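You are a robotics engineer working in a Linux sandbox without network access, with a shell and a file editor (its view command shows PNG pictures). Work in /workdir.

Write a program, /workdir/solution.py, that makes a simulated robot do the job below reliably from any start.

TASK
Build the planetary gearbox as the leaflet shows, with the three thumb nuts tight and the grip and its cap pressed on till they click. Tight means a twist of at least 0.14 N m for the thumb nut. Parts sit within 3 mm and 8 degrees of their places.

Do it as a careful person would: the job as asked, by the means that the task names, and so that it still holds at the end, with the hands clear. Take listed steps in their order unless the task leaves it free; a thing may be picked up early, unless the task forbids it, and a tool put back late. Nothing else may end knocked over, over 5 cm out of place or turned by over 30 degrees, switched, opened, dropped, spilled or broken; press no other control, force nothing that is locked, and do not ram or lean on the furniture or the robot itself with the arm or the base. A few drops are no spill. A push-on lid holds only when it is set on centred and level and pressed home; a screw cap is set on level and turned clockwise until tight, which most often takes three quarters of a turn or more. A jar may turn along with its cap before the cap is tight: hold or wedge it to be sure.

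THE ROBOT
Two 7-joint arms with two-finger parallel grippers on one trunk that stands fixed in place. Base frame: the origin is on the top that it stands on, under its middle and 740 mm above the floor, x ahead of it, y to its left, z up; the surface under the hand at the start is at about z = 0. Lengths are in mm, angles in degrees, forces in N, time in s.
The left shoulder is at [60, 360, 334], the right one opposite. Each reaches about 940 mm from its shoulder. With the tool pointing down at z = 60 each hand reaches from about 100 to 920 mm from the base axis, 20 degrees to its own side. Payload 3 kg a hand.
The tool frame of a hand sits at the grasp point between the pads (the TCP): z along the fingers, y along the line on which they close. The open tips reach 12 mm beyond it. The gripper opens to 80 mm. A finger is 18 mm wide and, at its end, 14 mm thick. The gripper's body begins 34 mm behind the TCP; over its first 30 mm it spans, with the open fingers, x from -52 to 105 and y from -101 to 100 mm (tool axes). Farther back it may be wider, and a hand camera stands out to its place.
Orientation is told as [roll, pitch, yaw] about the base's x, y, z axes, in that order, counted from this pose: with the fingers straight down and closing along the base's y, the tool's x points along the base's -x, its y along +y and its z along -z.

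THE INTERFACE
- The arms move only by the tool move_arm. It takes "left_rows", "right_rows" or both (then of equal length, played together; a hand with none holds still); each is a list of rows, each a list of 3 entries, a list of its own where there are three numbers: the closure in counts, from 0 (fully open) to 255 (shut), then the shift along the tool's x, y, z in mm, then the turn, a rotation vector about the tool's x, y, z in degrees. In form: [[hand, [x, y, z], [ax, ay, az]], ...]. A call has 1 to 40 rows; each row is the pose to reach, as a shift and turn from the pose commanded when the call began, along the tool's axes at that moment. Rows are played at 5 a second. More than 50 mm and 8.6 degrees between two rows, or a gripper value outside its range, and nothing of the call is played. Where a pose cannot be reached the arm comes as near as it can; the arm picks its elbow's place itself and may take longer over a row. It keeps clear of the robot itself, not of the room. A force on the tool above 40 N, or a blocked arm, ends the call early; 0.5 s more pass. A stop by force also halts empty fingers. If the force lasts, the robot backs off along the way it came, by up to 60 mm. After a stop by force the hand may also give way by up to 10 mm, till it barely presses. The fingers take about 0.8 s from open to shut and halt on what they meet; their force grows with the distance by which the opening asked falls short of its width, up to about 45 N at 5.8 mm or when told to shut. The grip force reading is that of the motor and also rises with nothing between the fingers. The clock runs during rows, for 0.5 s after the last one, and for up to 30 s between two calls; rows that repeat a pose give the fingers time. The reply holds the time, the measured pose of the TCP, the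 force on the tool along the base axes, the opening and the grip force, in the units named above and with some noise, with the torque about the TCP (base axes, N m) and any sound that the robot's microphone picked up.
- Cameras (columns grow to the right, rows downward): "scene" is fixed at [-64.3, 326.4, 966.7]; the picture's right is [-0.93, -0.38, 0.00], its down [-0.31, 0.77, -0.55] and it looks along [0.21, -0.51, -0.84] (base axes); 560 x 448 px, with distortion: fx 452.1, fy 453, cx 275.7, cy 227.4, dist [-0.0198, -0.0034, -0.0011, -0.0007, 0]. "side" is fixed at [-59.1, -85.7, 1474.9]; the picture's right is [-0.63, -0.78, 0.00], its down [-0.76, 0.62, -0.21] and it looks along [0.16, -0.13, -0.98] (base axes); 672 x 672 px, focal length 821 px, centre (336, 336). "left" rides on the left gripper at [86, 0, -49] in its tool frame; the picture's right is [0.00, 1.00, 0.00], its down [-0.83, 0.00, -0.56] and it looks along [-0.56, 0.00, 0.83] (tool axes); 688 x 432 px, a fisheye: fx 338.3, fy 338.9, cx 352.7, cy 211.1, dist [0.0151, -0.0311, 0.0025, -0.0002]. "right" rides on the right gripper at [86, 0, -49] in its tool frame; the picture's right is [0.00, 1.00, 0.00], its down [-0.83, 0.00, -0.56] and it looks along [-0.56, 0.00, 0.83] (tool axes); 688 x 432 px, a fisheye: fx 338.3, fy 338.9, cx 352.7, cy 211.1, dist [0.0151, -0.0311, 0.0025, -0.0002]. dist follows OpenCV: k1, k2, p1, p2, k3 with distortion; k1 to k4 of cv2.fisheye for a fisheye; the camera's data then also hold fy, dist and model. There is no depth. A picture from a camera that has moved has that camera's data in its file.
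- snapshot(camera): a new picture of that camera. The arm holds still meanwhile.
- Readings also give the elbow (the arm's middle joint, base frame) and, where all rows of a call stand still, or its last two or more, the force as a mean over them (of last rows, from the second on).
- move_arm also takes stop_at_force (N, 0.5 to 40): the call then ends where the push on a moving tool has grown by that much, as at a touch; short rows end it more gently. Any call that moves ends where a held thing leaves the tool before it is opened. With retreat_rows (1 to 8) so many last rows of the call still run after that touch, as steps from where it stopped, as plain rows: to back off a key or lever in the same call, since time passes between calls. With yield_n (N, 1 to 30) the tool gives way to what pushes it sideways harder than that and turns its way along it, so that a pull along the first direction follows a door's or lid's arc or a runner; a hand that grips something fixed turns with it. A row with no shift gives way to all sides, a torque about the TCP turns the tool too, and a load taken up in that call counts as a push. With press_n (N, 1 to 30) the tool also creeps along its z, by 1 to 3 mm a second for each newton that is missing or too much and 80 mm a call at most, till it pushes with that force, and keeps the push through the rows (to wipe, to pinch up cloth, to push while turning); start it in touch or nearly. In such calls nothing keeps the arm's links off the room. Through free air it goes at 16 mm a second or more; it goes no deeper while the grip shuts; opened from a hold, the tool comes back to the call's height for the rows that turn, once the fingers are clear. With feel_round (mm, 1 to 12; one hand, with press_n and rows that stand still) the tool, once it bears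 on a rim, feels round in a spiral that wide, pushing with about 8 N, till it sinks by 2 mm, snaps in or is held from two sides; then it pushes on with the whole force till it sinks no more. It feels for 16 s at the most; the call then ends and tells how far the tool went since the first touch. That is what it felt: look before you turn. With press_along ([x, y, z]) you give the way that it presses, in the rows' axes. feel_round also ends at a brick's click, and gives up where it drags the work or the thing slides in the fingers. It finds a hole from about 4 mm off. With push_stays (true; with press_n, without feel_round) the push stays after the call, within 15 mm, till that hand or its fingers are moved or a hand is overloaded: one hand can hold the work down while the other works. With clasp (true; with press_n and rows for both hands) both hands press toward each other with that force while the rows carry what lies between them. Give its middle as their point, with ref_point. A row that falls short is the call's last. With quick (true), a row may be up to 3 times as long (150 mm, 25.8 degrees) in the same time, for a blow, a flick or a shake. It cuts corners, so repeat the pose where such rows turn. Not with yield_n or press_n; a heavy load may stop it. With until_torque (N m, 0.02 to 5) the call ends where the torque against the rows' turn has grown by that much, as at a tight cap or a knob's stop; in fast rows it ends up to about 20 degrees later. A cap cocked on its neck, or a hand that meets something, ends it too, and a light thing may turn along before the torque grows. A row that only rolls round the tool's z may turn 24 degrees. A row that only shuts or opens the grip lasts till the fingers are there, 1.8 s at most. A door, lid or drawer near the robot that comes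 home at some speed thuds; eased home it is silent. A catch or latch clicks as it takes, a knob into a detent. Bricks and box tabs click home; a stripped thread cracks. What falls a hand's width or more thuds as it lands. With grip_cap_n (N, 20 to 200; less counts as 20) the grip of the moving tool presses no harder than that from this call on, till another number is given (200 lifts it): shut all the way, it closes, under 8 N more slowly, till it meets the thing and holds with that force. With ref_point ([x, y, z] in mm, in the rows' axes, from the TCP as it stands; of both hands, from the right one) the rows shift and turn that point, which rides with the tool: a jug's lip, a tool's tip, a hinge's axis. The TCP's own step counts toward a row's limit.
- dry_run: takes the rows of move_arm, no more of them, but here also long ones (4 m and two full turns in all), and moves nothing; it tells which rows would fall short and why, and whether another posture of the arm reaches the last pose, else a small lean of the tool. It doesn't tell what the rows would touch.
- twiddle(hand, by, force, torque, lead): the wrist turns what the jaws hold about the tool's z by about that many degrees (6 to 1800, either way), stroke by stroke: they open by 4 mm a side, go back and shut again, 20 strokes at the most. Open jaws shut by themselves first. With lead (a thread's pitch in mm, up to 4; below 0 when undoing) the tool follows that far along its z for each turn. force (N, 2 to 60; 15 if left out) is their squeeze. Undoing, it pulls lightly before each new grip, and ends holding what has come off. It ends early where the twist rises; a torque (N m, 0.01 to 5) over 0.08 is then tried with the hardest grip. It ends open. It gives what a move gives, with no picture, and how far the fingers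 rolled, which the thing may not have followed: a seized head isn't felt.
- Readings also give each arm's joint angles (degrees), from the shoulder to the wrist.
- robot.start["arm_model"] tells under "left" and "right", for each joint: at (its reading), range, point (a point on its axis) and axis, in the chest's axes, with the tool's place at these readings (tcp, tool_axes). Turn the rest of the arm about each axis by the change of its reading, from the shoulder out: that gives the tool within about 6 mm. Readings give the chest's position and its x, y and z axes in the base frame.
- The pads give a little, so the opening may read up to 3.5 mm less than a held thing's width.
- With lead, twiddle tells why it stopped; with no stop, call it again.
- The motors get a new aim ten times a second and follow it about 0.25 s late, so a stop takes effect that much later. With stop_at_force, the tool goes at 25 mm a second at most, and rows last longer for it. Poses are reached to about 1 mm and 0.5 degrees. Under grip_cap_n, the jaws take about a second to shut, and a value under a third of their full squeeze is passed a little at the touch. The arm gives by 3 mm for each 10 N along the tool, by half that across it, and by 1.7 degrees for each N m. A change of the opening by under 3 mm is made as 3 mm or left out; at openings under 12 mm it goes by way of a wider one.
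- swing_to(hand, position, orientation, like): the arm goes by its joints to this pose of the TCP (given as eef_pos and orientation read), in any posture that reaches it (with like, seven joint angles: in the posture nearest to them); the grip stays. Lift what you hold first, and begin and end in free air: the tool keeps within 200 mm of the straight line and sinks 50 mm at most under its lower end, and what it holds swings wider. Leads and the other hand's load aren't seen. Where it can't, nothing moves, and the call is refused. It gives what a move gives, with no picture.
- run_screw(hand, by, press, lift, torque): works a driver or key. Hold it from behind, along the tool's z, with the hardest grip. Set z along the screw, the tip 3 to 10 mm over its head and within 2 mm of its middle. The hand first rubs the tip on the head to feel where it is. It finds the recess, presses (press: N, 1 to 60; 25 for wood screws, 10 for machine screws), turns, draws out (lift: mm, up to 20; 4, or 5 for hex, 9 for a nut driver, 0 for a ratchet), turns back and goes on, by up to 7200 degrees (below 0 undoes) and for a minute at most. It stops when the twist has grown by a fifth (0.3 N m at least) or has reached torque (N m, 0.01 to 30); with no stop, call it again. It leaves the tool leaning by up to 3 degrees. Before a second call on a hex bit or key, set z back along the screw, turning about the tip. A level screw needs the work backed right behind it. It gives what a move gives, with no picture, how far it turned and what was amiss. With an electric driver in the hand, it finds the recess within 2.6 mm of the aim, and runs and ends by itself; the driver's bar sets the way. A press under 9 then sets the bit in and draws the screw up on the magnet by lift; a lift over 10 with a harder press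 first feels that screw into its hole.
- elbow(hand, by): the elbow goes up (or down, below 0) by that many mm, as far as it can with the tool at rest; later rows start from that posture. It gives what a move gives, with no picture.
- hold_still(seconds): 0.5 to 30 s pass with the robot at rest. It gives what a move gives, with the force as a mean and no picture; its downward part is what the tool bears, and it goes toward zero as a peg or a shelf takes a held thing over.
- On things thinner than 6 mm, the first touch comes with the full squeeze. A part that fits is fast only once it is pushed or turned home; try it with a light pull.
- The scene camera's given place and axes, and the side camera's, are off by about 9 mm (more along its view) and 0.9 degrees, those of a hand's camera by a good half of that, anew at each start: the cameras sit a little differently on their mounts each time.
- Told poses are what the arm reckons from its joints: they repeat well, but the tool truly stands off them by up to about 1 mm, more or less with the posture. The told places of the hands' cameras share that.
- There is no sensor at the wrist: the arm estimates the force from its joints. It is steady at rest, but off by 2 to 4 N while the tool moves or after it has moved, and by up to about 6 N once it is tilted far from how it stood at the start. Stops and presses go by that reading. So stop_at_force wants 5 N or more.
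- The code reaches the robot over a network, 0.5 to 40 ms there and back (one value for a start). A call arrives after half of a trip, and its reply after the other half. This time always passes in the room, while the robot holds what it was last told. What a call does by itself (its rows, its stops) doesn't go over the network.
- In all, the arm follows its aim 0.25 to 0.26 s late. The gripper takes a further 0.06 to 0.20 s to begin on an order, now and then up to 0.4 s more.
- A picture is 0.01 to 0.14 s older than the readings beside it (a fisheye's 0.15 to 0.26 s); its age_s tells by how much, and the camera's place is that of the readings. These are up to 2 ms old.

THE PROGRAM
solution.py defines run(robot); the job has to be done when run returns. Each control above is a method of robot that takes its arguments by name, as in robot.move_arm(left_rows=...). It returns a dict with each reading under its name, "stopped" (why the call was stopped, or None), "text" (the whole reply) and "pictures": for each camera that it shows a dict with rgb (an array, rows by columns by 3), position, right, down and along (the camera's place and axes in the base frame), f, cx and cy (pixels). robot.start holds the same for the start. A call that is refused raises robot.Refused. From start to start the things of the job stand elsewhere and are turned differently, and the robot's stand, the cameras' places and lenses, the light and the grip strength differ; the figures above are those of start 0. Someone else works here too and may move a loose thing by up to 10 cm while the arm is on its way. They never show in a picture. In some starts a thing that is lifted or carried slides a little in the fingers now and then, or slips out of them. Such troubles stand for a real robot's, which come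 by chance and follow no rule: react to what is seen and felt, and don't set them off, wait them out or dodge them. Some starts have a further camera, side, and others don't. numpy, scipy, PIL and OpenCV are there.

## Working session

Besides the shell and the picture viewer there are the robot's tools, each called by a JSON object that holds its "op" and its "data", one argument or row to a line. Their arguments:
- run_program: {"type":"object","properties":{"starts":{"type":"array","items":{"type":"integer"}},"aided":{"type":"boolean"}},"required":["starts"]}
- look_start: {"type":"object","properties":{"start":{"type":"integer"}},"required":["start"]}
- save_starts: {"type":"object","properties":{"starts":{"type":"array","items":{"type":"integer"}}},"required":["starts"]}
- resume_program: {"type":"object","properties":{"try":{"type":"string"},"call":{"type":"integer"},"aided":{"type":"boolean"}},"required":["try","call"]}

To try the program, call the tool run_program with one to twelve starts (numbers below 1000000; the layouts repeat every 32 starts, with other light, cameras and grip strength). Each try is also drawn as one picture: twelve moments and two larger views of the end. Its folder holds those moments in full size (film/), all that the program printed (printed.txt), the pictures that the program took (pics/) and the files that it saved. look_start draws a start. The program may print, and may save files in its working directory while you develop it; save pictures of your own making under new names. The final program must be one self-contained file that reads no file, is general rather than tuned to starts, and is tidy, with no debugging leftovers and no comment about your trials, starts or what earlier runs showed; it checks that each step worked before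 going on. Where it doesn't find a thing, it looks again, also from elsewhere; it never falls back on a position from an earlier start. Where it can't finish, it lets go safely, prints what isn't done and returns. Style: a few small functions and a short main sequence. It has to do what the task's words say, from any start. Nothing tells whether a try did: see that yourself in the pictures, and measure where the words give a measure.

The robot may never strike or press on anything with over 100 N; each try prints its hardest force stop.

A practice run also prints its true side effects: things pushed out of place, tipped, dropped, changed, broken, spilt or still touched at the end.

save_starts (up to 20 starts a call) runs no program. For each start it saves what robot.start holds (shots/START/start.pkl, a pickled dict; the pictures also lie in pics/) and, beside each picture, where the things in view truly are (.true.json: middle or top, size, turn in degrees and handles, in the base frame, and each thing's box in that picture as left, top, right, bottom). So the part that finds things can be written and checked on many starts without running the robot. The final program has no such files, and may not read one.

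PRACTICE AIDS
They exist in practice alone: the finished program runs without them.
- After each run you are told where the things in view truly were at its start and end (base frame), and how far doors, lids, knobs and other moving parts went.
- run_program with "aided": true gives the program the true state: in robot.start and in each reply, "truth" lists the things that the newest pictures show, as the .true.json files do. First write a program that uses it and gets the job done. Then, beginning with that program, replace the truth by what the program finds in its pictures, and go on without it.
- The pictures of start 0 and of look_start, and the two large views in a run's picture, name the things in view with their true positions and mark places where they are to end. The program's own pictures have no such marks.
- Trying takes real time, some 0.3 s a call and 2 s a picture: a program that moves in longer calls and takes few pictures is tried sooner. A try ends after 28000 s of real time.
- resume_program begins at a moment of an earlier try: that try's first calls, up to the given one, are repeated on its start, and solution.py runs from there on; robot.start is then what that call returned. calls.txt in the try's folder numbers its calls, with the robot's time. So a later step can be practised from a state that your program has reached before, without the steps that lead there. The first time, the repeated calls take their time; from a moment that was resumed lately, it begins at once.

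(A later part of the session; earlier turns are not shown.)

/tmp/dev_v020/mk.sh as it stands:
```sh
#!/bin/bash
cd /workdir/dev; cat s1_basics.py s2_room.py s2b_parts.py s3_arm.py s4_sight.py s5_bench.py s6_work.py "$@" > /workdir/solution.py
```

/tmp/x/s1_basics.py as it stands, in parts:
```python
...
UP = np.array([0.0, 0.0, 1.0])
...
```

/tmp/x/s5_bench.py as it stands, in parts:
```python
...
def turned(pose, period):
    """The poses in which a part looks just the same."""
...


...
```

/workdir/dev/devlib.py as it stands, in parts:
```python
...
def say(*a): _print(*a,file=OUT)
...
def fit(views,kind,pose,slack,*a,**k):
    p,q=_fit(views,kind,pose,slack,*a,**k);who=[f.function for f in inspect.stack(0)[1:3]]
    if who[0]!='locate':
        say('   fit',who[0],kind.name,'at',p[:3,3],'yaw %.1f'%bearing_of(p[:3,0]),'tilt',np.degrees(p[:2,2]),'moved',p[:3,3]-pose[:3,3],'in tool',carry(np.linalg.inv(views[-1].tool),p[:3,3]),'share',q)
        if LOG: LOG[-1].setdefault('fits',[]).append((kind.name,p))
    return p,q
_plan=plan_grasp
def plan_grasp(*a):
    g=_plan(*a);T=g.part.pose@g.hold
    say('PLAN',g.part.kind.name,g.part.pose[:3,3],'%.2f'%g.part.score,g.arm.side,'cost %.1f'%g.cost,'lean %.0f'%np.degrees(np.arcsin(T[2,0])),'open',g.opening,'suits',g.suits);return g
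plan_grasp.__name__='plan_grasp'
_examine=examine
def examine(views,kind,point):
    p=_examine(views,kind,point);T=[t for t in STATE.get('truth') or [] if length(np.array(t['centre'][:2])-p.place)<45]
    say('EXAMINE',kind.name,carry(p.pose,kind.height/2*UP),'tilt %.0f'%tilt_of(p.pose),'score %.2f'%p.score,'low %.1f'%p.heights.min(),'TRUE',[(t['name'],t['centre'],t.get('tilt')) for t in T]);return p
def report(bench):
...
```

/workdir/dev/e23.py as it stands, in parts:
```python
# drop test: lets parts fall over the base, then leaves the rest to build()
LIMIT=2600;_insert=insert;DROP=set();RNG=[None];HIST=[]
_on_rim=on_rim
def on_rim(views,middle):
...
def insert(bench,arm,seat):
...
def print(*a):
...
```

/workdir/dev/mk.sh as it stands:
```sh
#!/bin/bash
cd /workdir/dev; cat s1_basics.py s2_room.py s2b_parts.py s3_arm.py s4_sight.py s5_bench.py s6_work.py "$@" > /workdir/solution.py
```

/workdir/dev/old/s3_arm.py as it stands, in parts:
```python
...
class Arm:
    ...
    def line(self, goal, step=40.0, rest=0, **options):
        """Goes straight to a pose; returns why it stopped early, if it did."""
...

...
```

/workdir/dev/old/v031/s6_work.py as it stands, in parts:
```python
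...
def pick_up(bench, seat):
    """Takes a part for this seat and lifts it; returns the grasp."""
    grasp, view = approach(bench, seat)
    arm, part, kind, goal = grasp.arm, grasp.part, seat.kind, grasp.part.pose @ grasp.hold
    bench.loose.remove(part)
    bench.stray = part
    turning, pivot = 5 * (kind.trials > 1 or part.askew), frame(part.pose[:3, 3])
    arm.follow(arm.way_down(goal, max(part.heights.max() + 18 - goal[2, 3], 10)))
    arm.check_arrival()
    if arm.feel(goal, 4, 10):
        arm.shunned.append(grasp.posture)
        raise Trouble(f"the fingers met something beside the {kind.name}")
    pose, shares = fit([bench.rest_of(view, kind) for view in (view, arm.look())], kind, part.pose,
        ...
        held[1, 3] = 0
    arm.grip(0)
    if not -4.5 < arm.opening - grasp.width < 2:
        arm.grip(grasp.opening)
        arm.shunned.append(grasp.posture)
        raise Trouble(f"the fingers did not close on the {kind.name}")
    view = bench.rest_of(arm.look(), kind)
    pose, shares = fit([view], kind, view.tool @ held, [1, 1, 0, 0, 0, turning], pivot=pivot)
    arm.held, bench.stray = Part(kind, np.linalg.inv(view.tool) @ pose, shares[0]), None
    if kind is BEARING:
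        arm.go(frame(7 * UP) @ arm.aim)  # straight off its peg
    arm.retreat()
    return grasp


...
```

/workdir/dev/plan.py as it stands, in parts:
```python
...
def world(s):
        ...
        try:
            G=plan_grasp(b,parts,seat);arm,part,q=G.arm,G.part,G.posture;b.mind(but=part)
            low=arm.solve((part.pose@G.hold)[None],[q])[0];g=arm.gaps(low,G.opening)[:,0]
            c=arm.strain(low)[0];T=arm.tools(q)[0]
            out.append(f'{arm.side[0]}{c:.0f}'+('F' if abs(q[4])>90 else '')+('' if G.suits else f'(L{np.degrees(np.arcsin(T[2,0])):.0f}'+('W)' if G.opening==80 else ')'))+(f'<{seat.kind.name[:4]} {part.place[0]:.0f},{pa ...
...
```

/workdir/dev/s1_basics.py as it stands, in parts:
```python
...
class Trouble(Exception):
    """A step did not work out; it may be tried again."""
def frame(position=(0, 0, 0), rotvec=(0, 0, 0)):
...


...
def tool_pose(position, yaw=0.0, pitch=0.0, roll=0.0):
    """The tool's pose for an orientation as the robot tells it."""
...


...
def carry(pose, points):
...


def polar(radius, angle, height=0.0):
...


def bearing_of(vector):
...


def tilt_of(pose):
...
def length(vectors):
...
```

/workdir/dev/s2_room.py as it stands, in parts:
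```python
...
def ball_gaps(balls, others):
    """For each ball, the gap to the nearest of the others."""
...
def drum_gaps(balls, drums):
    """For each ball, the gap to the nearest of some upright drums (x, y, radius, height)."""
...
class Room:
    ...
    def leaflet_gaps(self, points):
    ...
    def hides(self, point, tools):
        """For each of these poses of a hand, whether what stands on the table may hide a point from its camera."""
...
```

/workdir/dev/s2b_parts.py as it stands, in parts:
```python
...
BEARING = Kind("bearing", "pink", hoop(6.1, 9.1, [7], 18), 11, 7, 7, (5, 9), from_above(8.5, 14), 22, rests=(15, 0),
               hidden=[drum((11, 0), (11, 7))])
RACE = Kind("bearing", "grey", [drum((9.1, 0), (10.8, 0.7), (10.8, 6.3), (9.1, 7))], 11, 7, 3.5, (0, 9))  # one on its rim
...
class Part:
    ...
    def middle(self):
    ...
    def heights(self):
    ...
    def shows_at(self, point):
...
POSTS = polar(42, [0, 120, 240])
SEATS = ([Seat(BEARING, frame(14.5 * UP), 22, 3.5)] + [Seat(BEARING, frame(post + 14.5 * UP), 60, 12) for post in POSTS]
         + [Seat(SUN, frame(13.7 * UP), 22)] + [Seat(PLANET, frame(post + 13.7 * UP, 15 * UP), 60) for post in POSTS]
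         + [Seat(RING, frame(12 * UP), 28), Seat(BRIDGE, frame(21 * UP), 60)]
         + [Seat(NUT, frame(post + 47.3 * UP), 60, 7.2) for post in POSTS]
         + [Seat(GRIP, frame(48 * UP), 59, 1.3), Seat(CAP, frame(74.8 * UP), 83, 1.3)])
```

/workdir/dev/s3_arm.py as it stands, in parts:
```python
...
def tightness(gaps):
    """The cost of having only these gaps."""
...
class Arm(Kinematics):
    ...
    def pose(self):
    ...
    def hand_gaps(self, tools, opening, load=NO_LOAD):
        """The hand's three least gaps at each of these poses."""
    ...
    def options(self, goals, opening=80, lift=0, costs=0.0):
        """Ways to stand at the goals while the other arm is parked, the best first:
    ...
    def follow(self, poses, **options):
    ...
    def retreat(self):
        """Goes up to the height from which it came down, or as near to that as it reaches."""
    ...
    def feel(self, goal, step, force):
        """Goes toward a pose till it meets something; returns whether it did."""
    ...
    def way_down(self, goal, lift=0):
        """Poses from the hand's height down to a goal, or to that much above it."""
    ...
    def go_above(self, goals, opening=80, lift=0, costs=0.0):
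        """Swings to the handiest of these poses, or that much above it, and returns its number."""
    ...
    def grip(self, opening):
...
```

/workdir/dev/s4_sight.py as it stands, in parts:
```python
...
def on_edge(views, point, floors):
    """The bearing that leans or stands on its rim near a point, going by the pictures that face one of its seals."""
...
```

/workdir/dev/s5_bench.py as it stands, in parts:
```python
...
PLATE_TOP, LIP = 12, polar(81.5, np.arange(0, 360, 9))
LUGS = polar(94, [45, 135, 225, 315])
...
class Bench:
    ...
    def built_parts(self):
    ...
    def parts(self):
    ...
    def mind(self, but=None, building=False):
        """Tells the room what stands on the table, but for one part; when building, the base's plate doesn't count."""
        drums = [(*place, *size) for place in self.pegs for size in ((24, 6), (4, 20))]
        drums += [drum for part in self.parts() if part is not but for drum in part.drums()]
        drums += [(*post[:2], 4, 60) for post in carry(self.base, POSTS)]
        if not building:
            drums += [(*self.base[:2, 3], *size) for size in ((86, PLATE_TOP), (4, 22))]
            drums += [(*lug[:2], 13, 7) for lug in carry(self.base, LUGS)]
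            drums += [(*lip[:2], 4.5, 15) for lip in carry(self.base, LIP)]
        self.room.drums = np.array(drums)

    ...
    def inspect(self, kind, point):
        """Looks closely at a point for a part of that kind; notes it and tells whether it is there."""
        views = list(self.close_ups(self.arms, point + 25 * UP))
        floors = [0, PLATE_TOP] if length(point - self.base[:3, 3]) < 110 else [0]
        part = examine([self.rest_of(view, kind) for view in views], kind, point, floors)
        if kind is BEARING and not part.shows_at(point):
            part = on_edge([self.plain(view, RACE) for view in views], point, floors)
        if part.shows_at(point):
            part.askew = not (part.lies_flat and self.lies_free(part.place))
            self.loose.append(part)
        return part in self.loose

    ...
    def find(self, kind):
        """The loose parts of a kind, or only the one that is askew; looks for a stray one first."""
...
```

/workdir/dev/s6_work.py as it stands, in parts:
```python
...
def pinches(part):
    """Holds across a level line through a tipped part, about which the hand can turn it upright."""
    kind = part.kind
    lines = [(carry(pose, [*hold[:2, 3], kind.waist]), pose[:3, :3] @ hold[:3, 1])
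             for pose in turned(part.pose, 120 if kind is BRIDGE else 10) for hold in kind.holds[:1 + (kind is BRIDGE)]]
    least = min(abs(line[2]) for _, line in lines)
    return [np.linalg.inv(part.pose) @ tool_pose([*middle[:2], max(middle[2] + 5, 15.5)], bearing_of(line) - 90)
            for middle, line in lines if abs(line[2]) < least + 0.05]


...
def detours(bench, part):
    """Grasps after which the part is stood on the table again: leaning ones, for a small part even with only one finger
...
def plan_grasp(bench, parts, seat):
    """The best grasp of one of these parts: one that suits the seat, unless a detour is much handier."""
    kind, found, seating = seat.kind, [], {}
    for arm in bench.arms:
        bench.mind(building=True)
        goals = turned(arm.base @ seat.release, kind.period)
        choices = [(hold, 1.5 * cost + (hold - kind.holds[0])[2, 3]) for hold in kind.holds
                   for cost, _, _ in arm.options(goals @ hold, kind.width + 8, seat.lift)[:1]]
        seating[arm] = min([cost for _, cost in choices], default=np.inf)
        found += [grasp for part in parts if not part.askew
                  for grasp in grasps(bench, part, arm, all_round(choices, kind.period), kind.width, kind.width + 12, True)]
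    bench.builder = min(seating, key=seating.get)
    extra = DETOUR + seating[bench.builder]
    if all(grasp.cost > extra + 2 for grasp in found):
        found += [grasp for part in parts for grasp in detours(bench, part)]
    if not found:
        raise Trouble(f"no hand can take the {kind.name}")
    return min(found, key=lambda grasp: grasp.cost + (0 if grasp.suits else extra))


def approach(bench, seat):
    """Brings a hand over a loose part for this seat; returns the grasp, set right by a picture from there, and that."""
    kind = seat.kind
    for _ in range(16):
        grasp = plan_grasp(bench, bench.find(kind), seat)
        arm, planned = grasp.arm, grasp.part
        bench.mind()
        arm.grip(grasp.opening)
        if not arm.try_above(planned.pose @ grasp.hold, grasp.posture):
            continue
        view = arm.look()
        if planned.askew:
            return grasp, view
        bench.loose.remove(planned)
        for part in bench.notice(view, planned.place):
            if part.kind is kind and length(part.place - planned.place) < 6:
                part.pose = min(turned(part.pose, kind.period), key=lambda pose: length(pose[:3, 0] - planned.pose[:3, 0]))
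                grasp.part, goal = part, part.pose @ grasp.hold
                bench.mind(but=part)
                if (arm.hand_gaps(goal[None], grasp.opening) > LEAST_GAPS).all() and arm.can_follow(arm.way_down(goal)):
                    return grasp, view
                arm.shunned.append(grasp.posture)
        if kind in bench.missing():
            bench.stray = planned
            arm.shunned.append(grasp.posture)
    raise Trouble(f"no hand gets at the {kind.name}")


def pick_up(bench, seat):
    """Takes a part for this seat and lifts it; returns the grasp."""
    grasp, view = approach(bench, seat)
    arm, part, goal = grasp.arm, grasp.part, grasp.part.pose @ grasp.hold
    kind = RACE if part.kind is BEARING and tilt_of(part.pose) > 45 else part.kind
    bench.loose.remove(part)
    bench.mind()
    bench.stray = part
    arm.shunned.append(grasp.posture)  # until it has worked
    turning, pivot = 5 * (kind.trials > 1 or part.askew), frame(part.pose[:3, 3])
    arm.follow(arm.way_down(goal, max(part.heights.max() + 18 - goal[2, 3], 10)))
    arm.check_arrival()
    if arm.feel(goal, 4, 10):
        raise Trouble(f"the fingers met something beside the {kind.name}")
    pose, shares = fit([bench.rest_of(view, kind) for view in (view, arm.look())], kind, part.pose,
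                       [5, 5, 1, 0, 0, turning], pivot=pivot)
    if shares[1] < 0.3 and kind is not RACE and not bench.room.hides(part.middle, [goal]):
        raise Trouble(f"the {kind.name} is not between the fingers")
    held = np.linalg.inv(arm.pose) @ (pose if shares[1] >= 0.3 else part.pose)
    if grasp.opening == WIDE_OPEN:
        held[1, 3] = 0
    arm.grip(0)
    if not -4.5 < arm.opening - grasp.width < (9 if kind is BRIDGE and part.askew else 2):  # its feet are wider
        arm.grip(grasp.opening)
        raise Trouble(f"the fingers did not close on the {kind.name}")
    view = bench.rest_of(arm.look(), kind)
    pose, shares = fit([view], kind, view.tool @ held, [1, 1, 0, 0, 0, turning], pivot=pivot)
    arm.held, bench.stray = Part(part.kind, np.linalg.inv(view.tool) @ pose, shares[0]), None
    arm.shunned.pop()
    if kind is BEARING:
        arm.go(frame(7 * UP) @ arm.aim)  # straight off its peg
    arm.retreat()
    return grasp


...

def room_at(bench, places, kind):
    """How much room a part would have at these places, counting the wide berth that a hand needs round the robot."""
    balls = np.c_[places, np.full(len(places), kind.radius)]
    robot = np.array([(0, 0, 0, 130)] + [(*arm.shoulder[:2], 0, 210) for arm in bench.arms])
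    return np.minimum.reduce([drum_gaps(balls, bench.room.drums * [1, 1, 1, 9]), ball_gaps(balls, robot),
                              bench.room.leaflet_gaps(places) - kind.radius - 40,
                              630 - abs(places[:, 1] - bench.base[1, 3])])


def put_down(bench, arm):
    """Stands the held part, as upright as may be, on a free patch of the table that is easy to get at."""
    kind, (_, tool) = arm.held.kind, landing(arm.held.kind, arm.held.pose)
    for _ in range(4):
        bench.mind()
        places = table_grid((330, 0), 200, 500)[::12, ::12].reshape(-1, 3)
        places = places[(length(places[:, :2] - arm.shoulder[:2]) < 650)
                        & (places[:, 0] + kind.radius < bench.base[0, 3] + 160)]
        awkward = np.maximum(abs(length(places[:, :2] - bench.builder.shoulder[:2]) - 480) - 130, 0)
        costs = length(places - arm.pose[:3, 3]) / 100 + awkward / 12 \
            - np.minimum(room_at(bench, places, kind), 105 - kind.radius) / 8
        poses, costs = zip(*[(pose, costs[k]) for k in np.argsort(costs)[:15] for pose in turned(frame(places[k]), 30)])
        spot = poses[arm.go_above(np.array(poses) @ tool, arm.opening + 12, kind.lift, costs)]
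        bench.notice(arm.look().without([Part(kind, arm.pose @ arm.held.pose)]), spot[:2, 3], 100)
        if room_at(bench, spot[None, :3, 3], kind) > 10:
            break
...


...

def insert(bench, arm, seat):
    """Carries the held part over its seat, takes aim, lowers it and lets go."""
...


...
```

View /tmp/a.png

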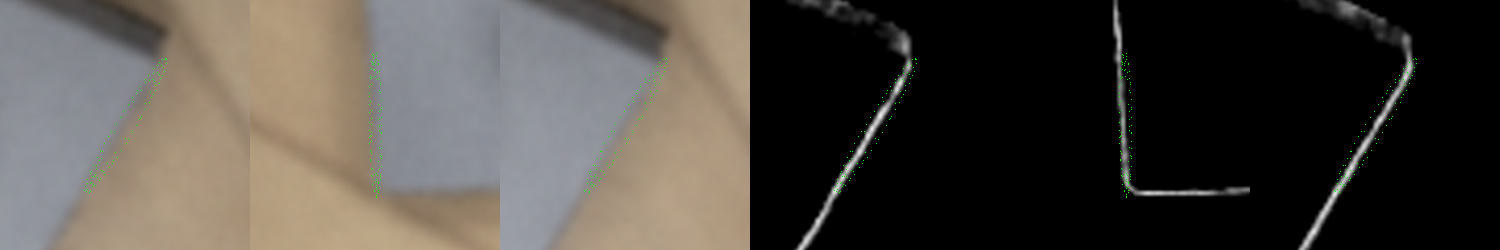

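```bash
cd /workdir/dev; python3 - <<'E'
def sub(f,a,b):
    s=open(f).read(); assert s.count(a)==1,(f,a,s.count(a)); open(f,'w').write(s.replace(a,b))
sub('s5_bench.py','        if kind is BEARING and not part.shows_at(point):','        if kind is BEARING and (tilt_of(part.pose) > 45 or not part.shows_at(point)):')
sub('s6_work.py','''    arm, part, goal = grasp.arm, grasp.part, grasp.part.pose @ grasp.hold
    kind = RACE if part.kind is BEARING and tilt_of(part.pose) > 45 else part.kind
''','''    arm, part, kind, goal = grasp.arm, grasp.part, seat.kind, grasp.part.pose @ grasp.hold
''')
sub('s6_work.py','''    if shares[1] < 0.3 and kind is not RACE and not bench.room.hides(part.middle, [goal]):
''','''    hidden = bench.room.hides(part.middle, [goal]) or kind is BEARING and tilt_of(part.pose) > 45
    if shares[1] < 0.3 and not hidden:
''')
sub('s6_work.py','Part(part.kind, np.linalg.inv(view.tool) @ pose, shares[0])','Part(kind, np.linalg.inv(view.tool) @ pose, shares[0])')
sub('s6_work.py','''    """The best grasp of one of these parts: one that suits the seat, unless a detour is much handier."""''','''    """The best grasp of one of these parts, if there is any: one that suits the seat, unless a detour is much handier."""''')
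sub('s6_work.py','''    if not found:
        raise Trouble(f"no hand can take the {kind.name}")
    return min(found, key=lambda grasp: grasp.cost + (0 if grasp.suits else extra))
''','''    return min(found, key=lambda grasp: grasp.cost + (0 if grasp.suits else extra), default=None)


def drag(bench, part):
    """Presses the shut fingertips on a part that lies too close to something, and draws it to where it has more room."""
    bench.loose.remove(part)
    bench.stray, kind = part, part.kind
    bench.mind()
    ways = polar(30, np.arange(0, 360, 15))
    room = sum(room_at(bench, part.middle + share * ways, kind, part.heights.min() + 1.5) for share in (0.3, 0.6, 1))
    way, top = ways[np.argmax(room)], carry(part.pose, kind.hull)[part.heights > part.heights.max() - 3].mean(0)
    goals = turned(tool_pose(top + way / 6 + 14 * UP), 15)
    costs = tightness(bench.builder.hand_gaps(frame(way) @ goals, 0))
    arm = min(bench.arms, key=lambda arm: min([option[0] for option in arm.options(goals, 0, kind.lift)], default=np.inf))
    goal = goals[arm.go_above(goals, 0, kind.lift, costs)]
    arm.grip(0)
    arm.follow(arm.way_down(goal, 10))
    if arm.feel(frame(-6 * UP) @ goal, 1, 6):
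        arm.follow([frame(-1.5 * UP) @ arm.aim])
        arm.feel(frame(way) @ arm.aim, 5, 15)
    arm.retreat()
''')
sub('s6_work.py','''        grasp = plan_grasp(bench, bench.find(kind), seat)
''','''        parts = bench.find(kind)
        grasp = plan_grasp(bench, parts, seat)
        if not grasp:
            drag(bench, parts[0])
            raise Trouble(f"no hand could take the {kind.name} where it lay")
''')
s=open('s6_work.py').read()
a,b=s.index('def room_at('),s.index('def put_down(')
room=s[a:b]; s=s[:a]+s[b:]
room='''def room_at(bench, places, kind, floor=0):
    """How much room a part would have at these places on a floor of that height, and a hand there beside the robot."""
    balls, drums = np.c_[places, np.full(len(places), kind.radius)], bench.room.drums
    robot = np.array([(0, 0, 0, 130)] + [(*arm.shoulder[:2], 0, 210) for arm in bench.arms])
    return np.minimum.reduce([drum_gaps(balls, drums[drums[:, 3] > floor] * [1, 1, 1, 9]), ball_gaps(balls, robot),
                              bench.room.leaflet_gaps(places) - kind.radius - 40,
                              630 - abs(places[:, 1] - bench.base[1, 3])])


'''
s=s.replace('def drag(',room+'def drag(');open('s6_work.py','w').write(s)
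sub('devlib.py',"    g=_plan(*a);T=g.part.pose@g.hold\n","    g=_plan(*a)\n    if not g: say('PLAN none');return g\n    T=g.part.pose@g.hold\n")
sub('devlib.py',"def examine(views,kind,point):\n    p=_examine(views,kind,point);","def examine(views,kind,point,floors): return told(_examine(views,kind,point,floors),kind,'EXAMINE')\n_on_edge=on_edge\ndef on_edge(*a): return told(_on_edge(*a),BEARING,'EXAMINE edge')\ndef told(p,kind,tag):\n    ")
sub('devlib.py',"say('EXAMINE',kind.name,","say(tag,kind.name,")
sub('devlib.py',"    if who[0]!='locate':","    if who[0] not in('locate','on_edge','examine'):")
sub('plan.py',"G=plan_grasp(b,parts,seat);arm","G=plan_grasp(b,parts,seat)\n            if not G: raise Trouble()\n            arm")
s=open('e23.py').read();a,b=s.index('_on_rim='),s.index('def insert');open('e23.py','w').write(s[:a]+s[b:])
E
cat > t58.py <<'E'
exec(open('/workdir/dev/plan.py').read().split("if __"+"name__")[0])
b=world(1);b.built=SEATS[:2];rows=[]
for r in (16,24,32,42,52,60,66):
    row=[]
    for a in (0,15,30,45,60,90,120,135,150):
        xy=b.base[:3,3]+polar(r,a)
        if min(length(carry(b.base,POSTS)-xy))<15.5 or any(length(q.place-xy[:2])<22 for q in b.built_parts()): row.append('   -  ');continue
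        p=Part(BEARING,frame(xy+12*UP),askew=True);b.loose.append(p);b.builder=b.arms[0]
        G=min(detours(b,p),key=lambda g:g.cost,default=None);b.loose.remove(p)
        row.append('  none' if not G else '%3.0f/%2.0f'%(np.degrees(np.arcsin((p.pose@G.hold)[2,0])),G.cost))
    print(r,*row,flush=True)
E
(python3 plan.py > plan5.txt 2>&1 &  python3 t58.py; wait); grep -c . plan5.txt; grep -E "\[" plan5.txt | cut -c1-300; grep -E "^(2|6|14|15|18|27|31) " plan5.txt | cut -c1-250
```

```text
16    -      -      -      -      -      -      -      -      -  
24    -      -     0/ 5  15/ 8   0/ 7  15/ 5   0/ 5  15/ 5  15/ 5
32    -      -      -     0/ 6   0/ 6   0/ 5    -      -     0/ 5
42    -      -      -    15/ 5  15/ 5  15/ 5    -      -     0/ 5
52    -      -    15/ 5  15/ 5  15/ 5  15/ 5    -    15/ 5   0/ 5
60    -    15/ 5  15/ 5  15/ 5  15/ 5  15/ 5   0/ 5  15/ 5   0/ 5
66  30/ 8  15/ 7  15/ 7  15/ 6  15/ 6  15/ 7   0/ 7  15/ 6  15/ 7
Still running in the background as job /tmp/bash_jobs.1000/47d5dd2b9fbc (pid 5692).
```

```bash
tail -n +8 /tmp/bash_jobs.1000/47d5dd2b9fbc/stdout; cat /tmp/bash_jobs.1000/47d5dd2b9fbc/stderr; cd /workdir/dev; python3 - <<'E'
def sub(f,a,b):
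    s=open(f).read(); assert s.count(a)==1,(f,a,s.count(a)); open(f,'w').write(s.replace(a,b))
sub('s5_bench.py','''            drums += [(*self.base[:2, 3], *size) for size in ((86, PLATE_TOP), (4, 22))]
            drums += [(*lug[:2], 13, 7) for lug in carry(self.base, LUGS)]
            drums += [(*lip[:2], 4.5, 15) for lip in carry(self.base, LIP)]
''','''            drums += [(*self.base[:2, 3], *size) for size in ((86, 8), (4, 22))]
            drums += [(*lug[:2], 13, 7) for lug in carry(self.base, LUGS)]
            drums += [(*lip[:2], 4.5, 15) for lip in carry(self.base, LIP)]
''')
sub('s6_work.py','''    least = min(abs(line[2]) for _, line in lines)
    return [np.linalg.inv(part.pose) @ tool_pose([*middle[:2], max(middle[2] + 5, 15.5)], bearing_of(line) - 90)
''','''    least, lowest = min(abs(line[2]) for _, line in lines), max(part.heights.min() + 14.5, 15.5)
    return [np.linalg.inv(part.pose) @ tool_pose([*middle[:2], max(middle[2] + 5, lowest)], bearing_of(line) - 90)
''')
E
python3 t58.py
```

```text
32
2 l0 l0 l0 l0 l0 l0 r0 l0 r0 r1 l0 r0 l5F r0 r0 16s
6 l0 l0 l0 l0<bear 212,-315 gaps 174,6,3> r0(L30) l0 l0 l0 r1 r0 l0 l0 l0(L48) l1 l0 28s
14 l0 l0 l0 l0 r1 l0 r0<plan 500,-164 gaps 3,46,226> r0(L48) l0 r0 r0 r0 l0(L54) l0 r0 20s
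15 l0 l0 l0 l0 r1<sun  69,141 gaps 304,27,7> l0 r0 l0(L-15) r0 l0 l0 l5F l0(L54) l1 r0(L54) 24s
18 l0 l0 l0 l0 r0 r0 l0 l1 r0 r0 r0 r0 r0 l0 l0 15s
27 l0 l0 l0 l0 r0 l0 l0 l0 r0 l0 l0 r0 r0 r0 l0 14s
31 l0 l0 l0 l1<bear 215,-325 gaps 184,5,2> l0 l0 l0 r0(L30) r0 l0(L30) r0 l0 l0(L54) r0 r1(L48W)<cap 18,-256 gaps 366,8,3> 22s
16    -      -      -      -      -      -      -      -      -  
24    -      -     0/ 4   0/ 7   0/ 7   0/ 2   0/ 3  15/ 2   0/ 2
32    -      -      -     0/ 6  15/ 5   0/ 3    -      -     0/ 3
42    -      -      -    15/ 3  15/ 2  15/ 2    -      -     0/ 3
52    -      -     0/ 3   0/ 2   0/ 2   0/ 2    -    15/ 3   0/ 2
60    -     0/ 3   0/ 4   0/ 3   0/ 3   0/ 2   0/ 3   0/ 3   0/ 3
66  15/ 7  15/ 7  15/ 6  15/ 6  15/ 5  15/ 5   0/ 7  15/ 6  15/ 6
```

```bash
cd /workdir/dev; grep -h "^14 " plan4*.txt | cut -c1-200; grep -oE "^[0-9]+ |<[^>]*gaps [0-5],[^>]*>" plan5.txt | tr '\n' ' ' | grep -oE "[0-9]+  <[^>]*>"; sed -i 's/^PLANS=.*/PLANS=[(0,1,2,3),(0,1,2,3,5,6,7),(8,9,10),(9,10,11),(10,11,12,13),(13,14),(8,14)]/; s/^LIMIT=2600/LIMIT=2000/' e23.py; ./mk.sh devlib.py e23.py; cd /tmp; python3 -c "import sys;sys.path.insert(0,'/workdir');import solution"
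```

```text
14 l0 l0 l0 l0 r1 r0 l0 r0(L48) l0 r0 r0 r0 l0(L54) l0 r0 20s
8  <thum 550,374 gaps 2,10,225>
14  <plan 500,-164 gaps 3,46,226>
21  <thum 548,321 gaps 2,11,225>
```

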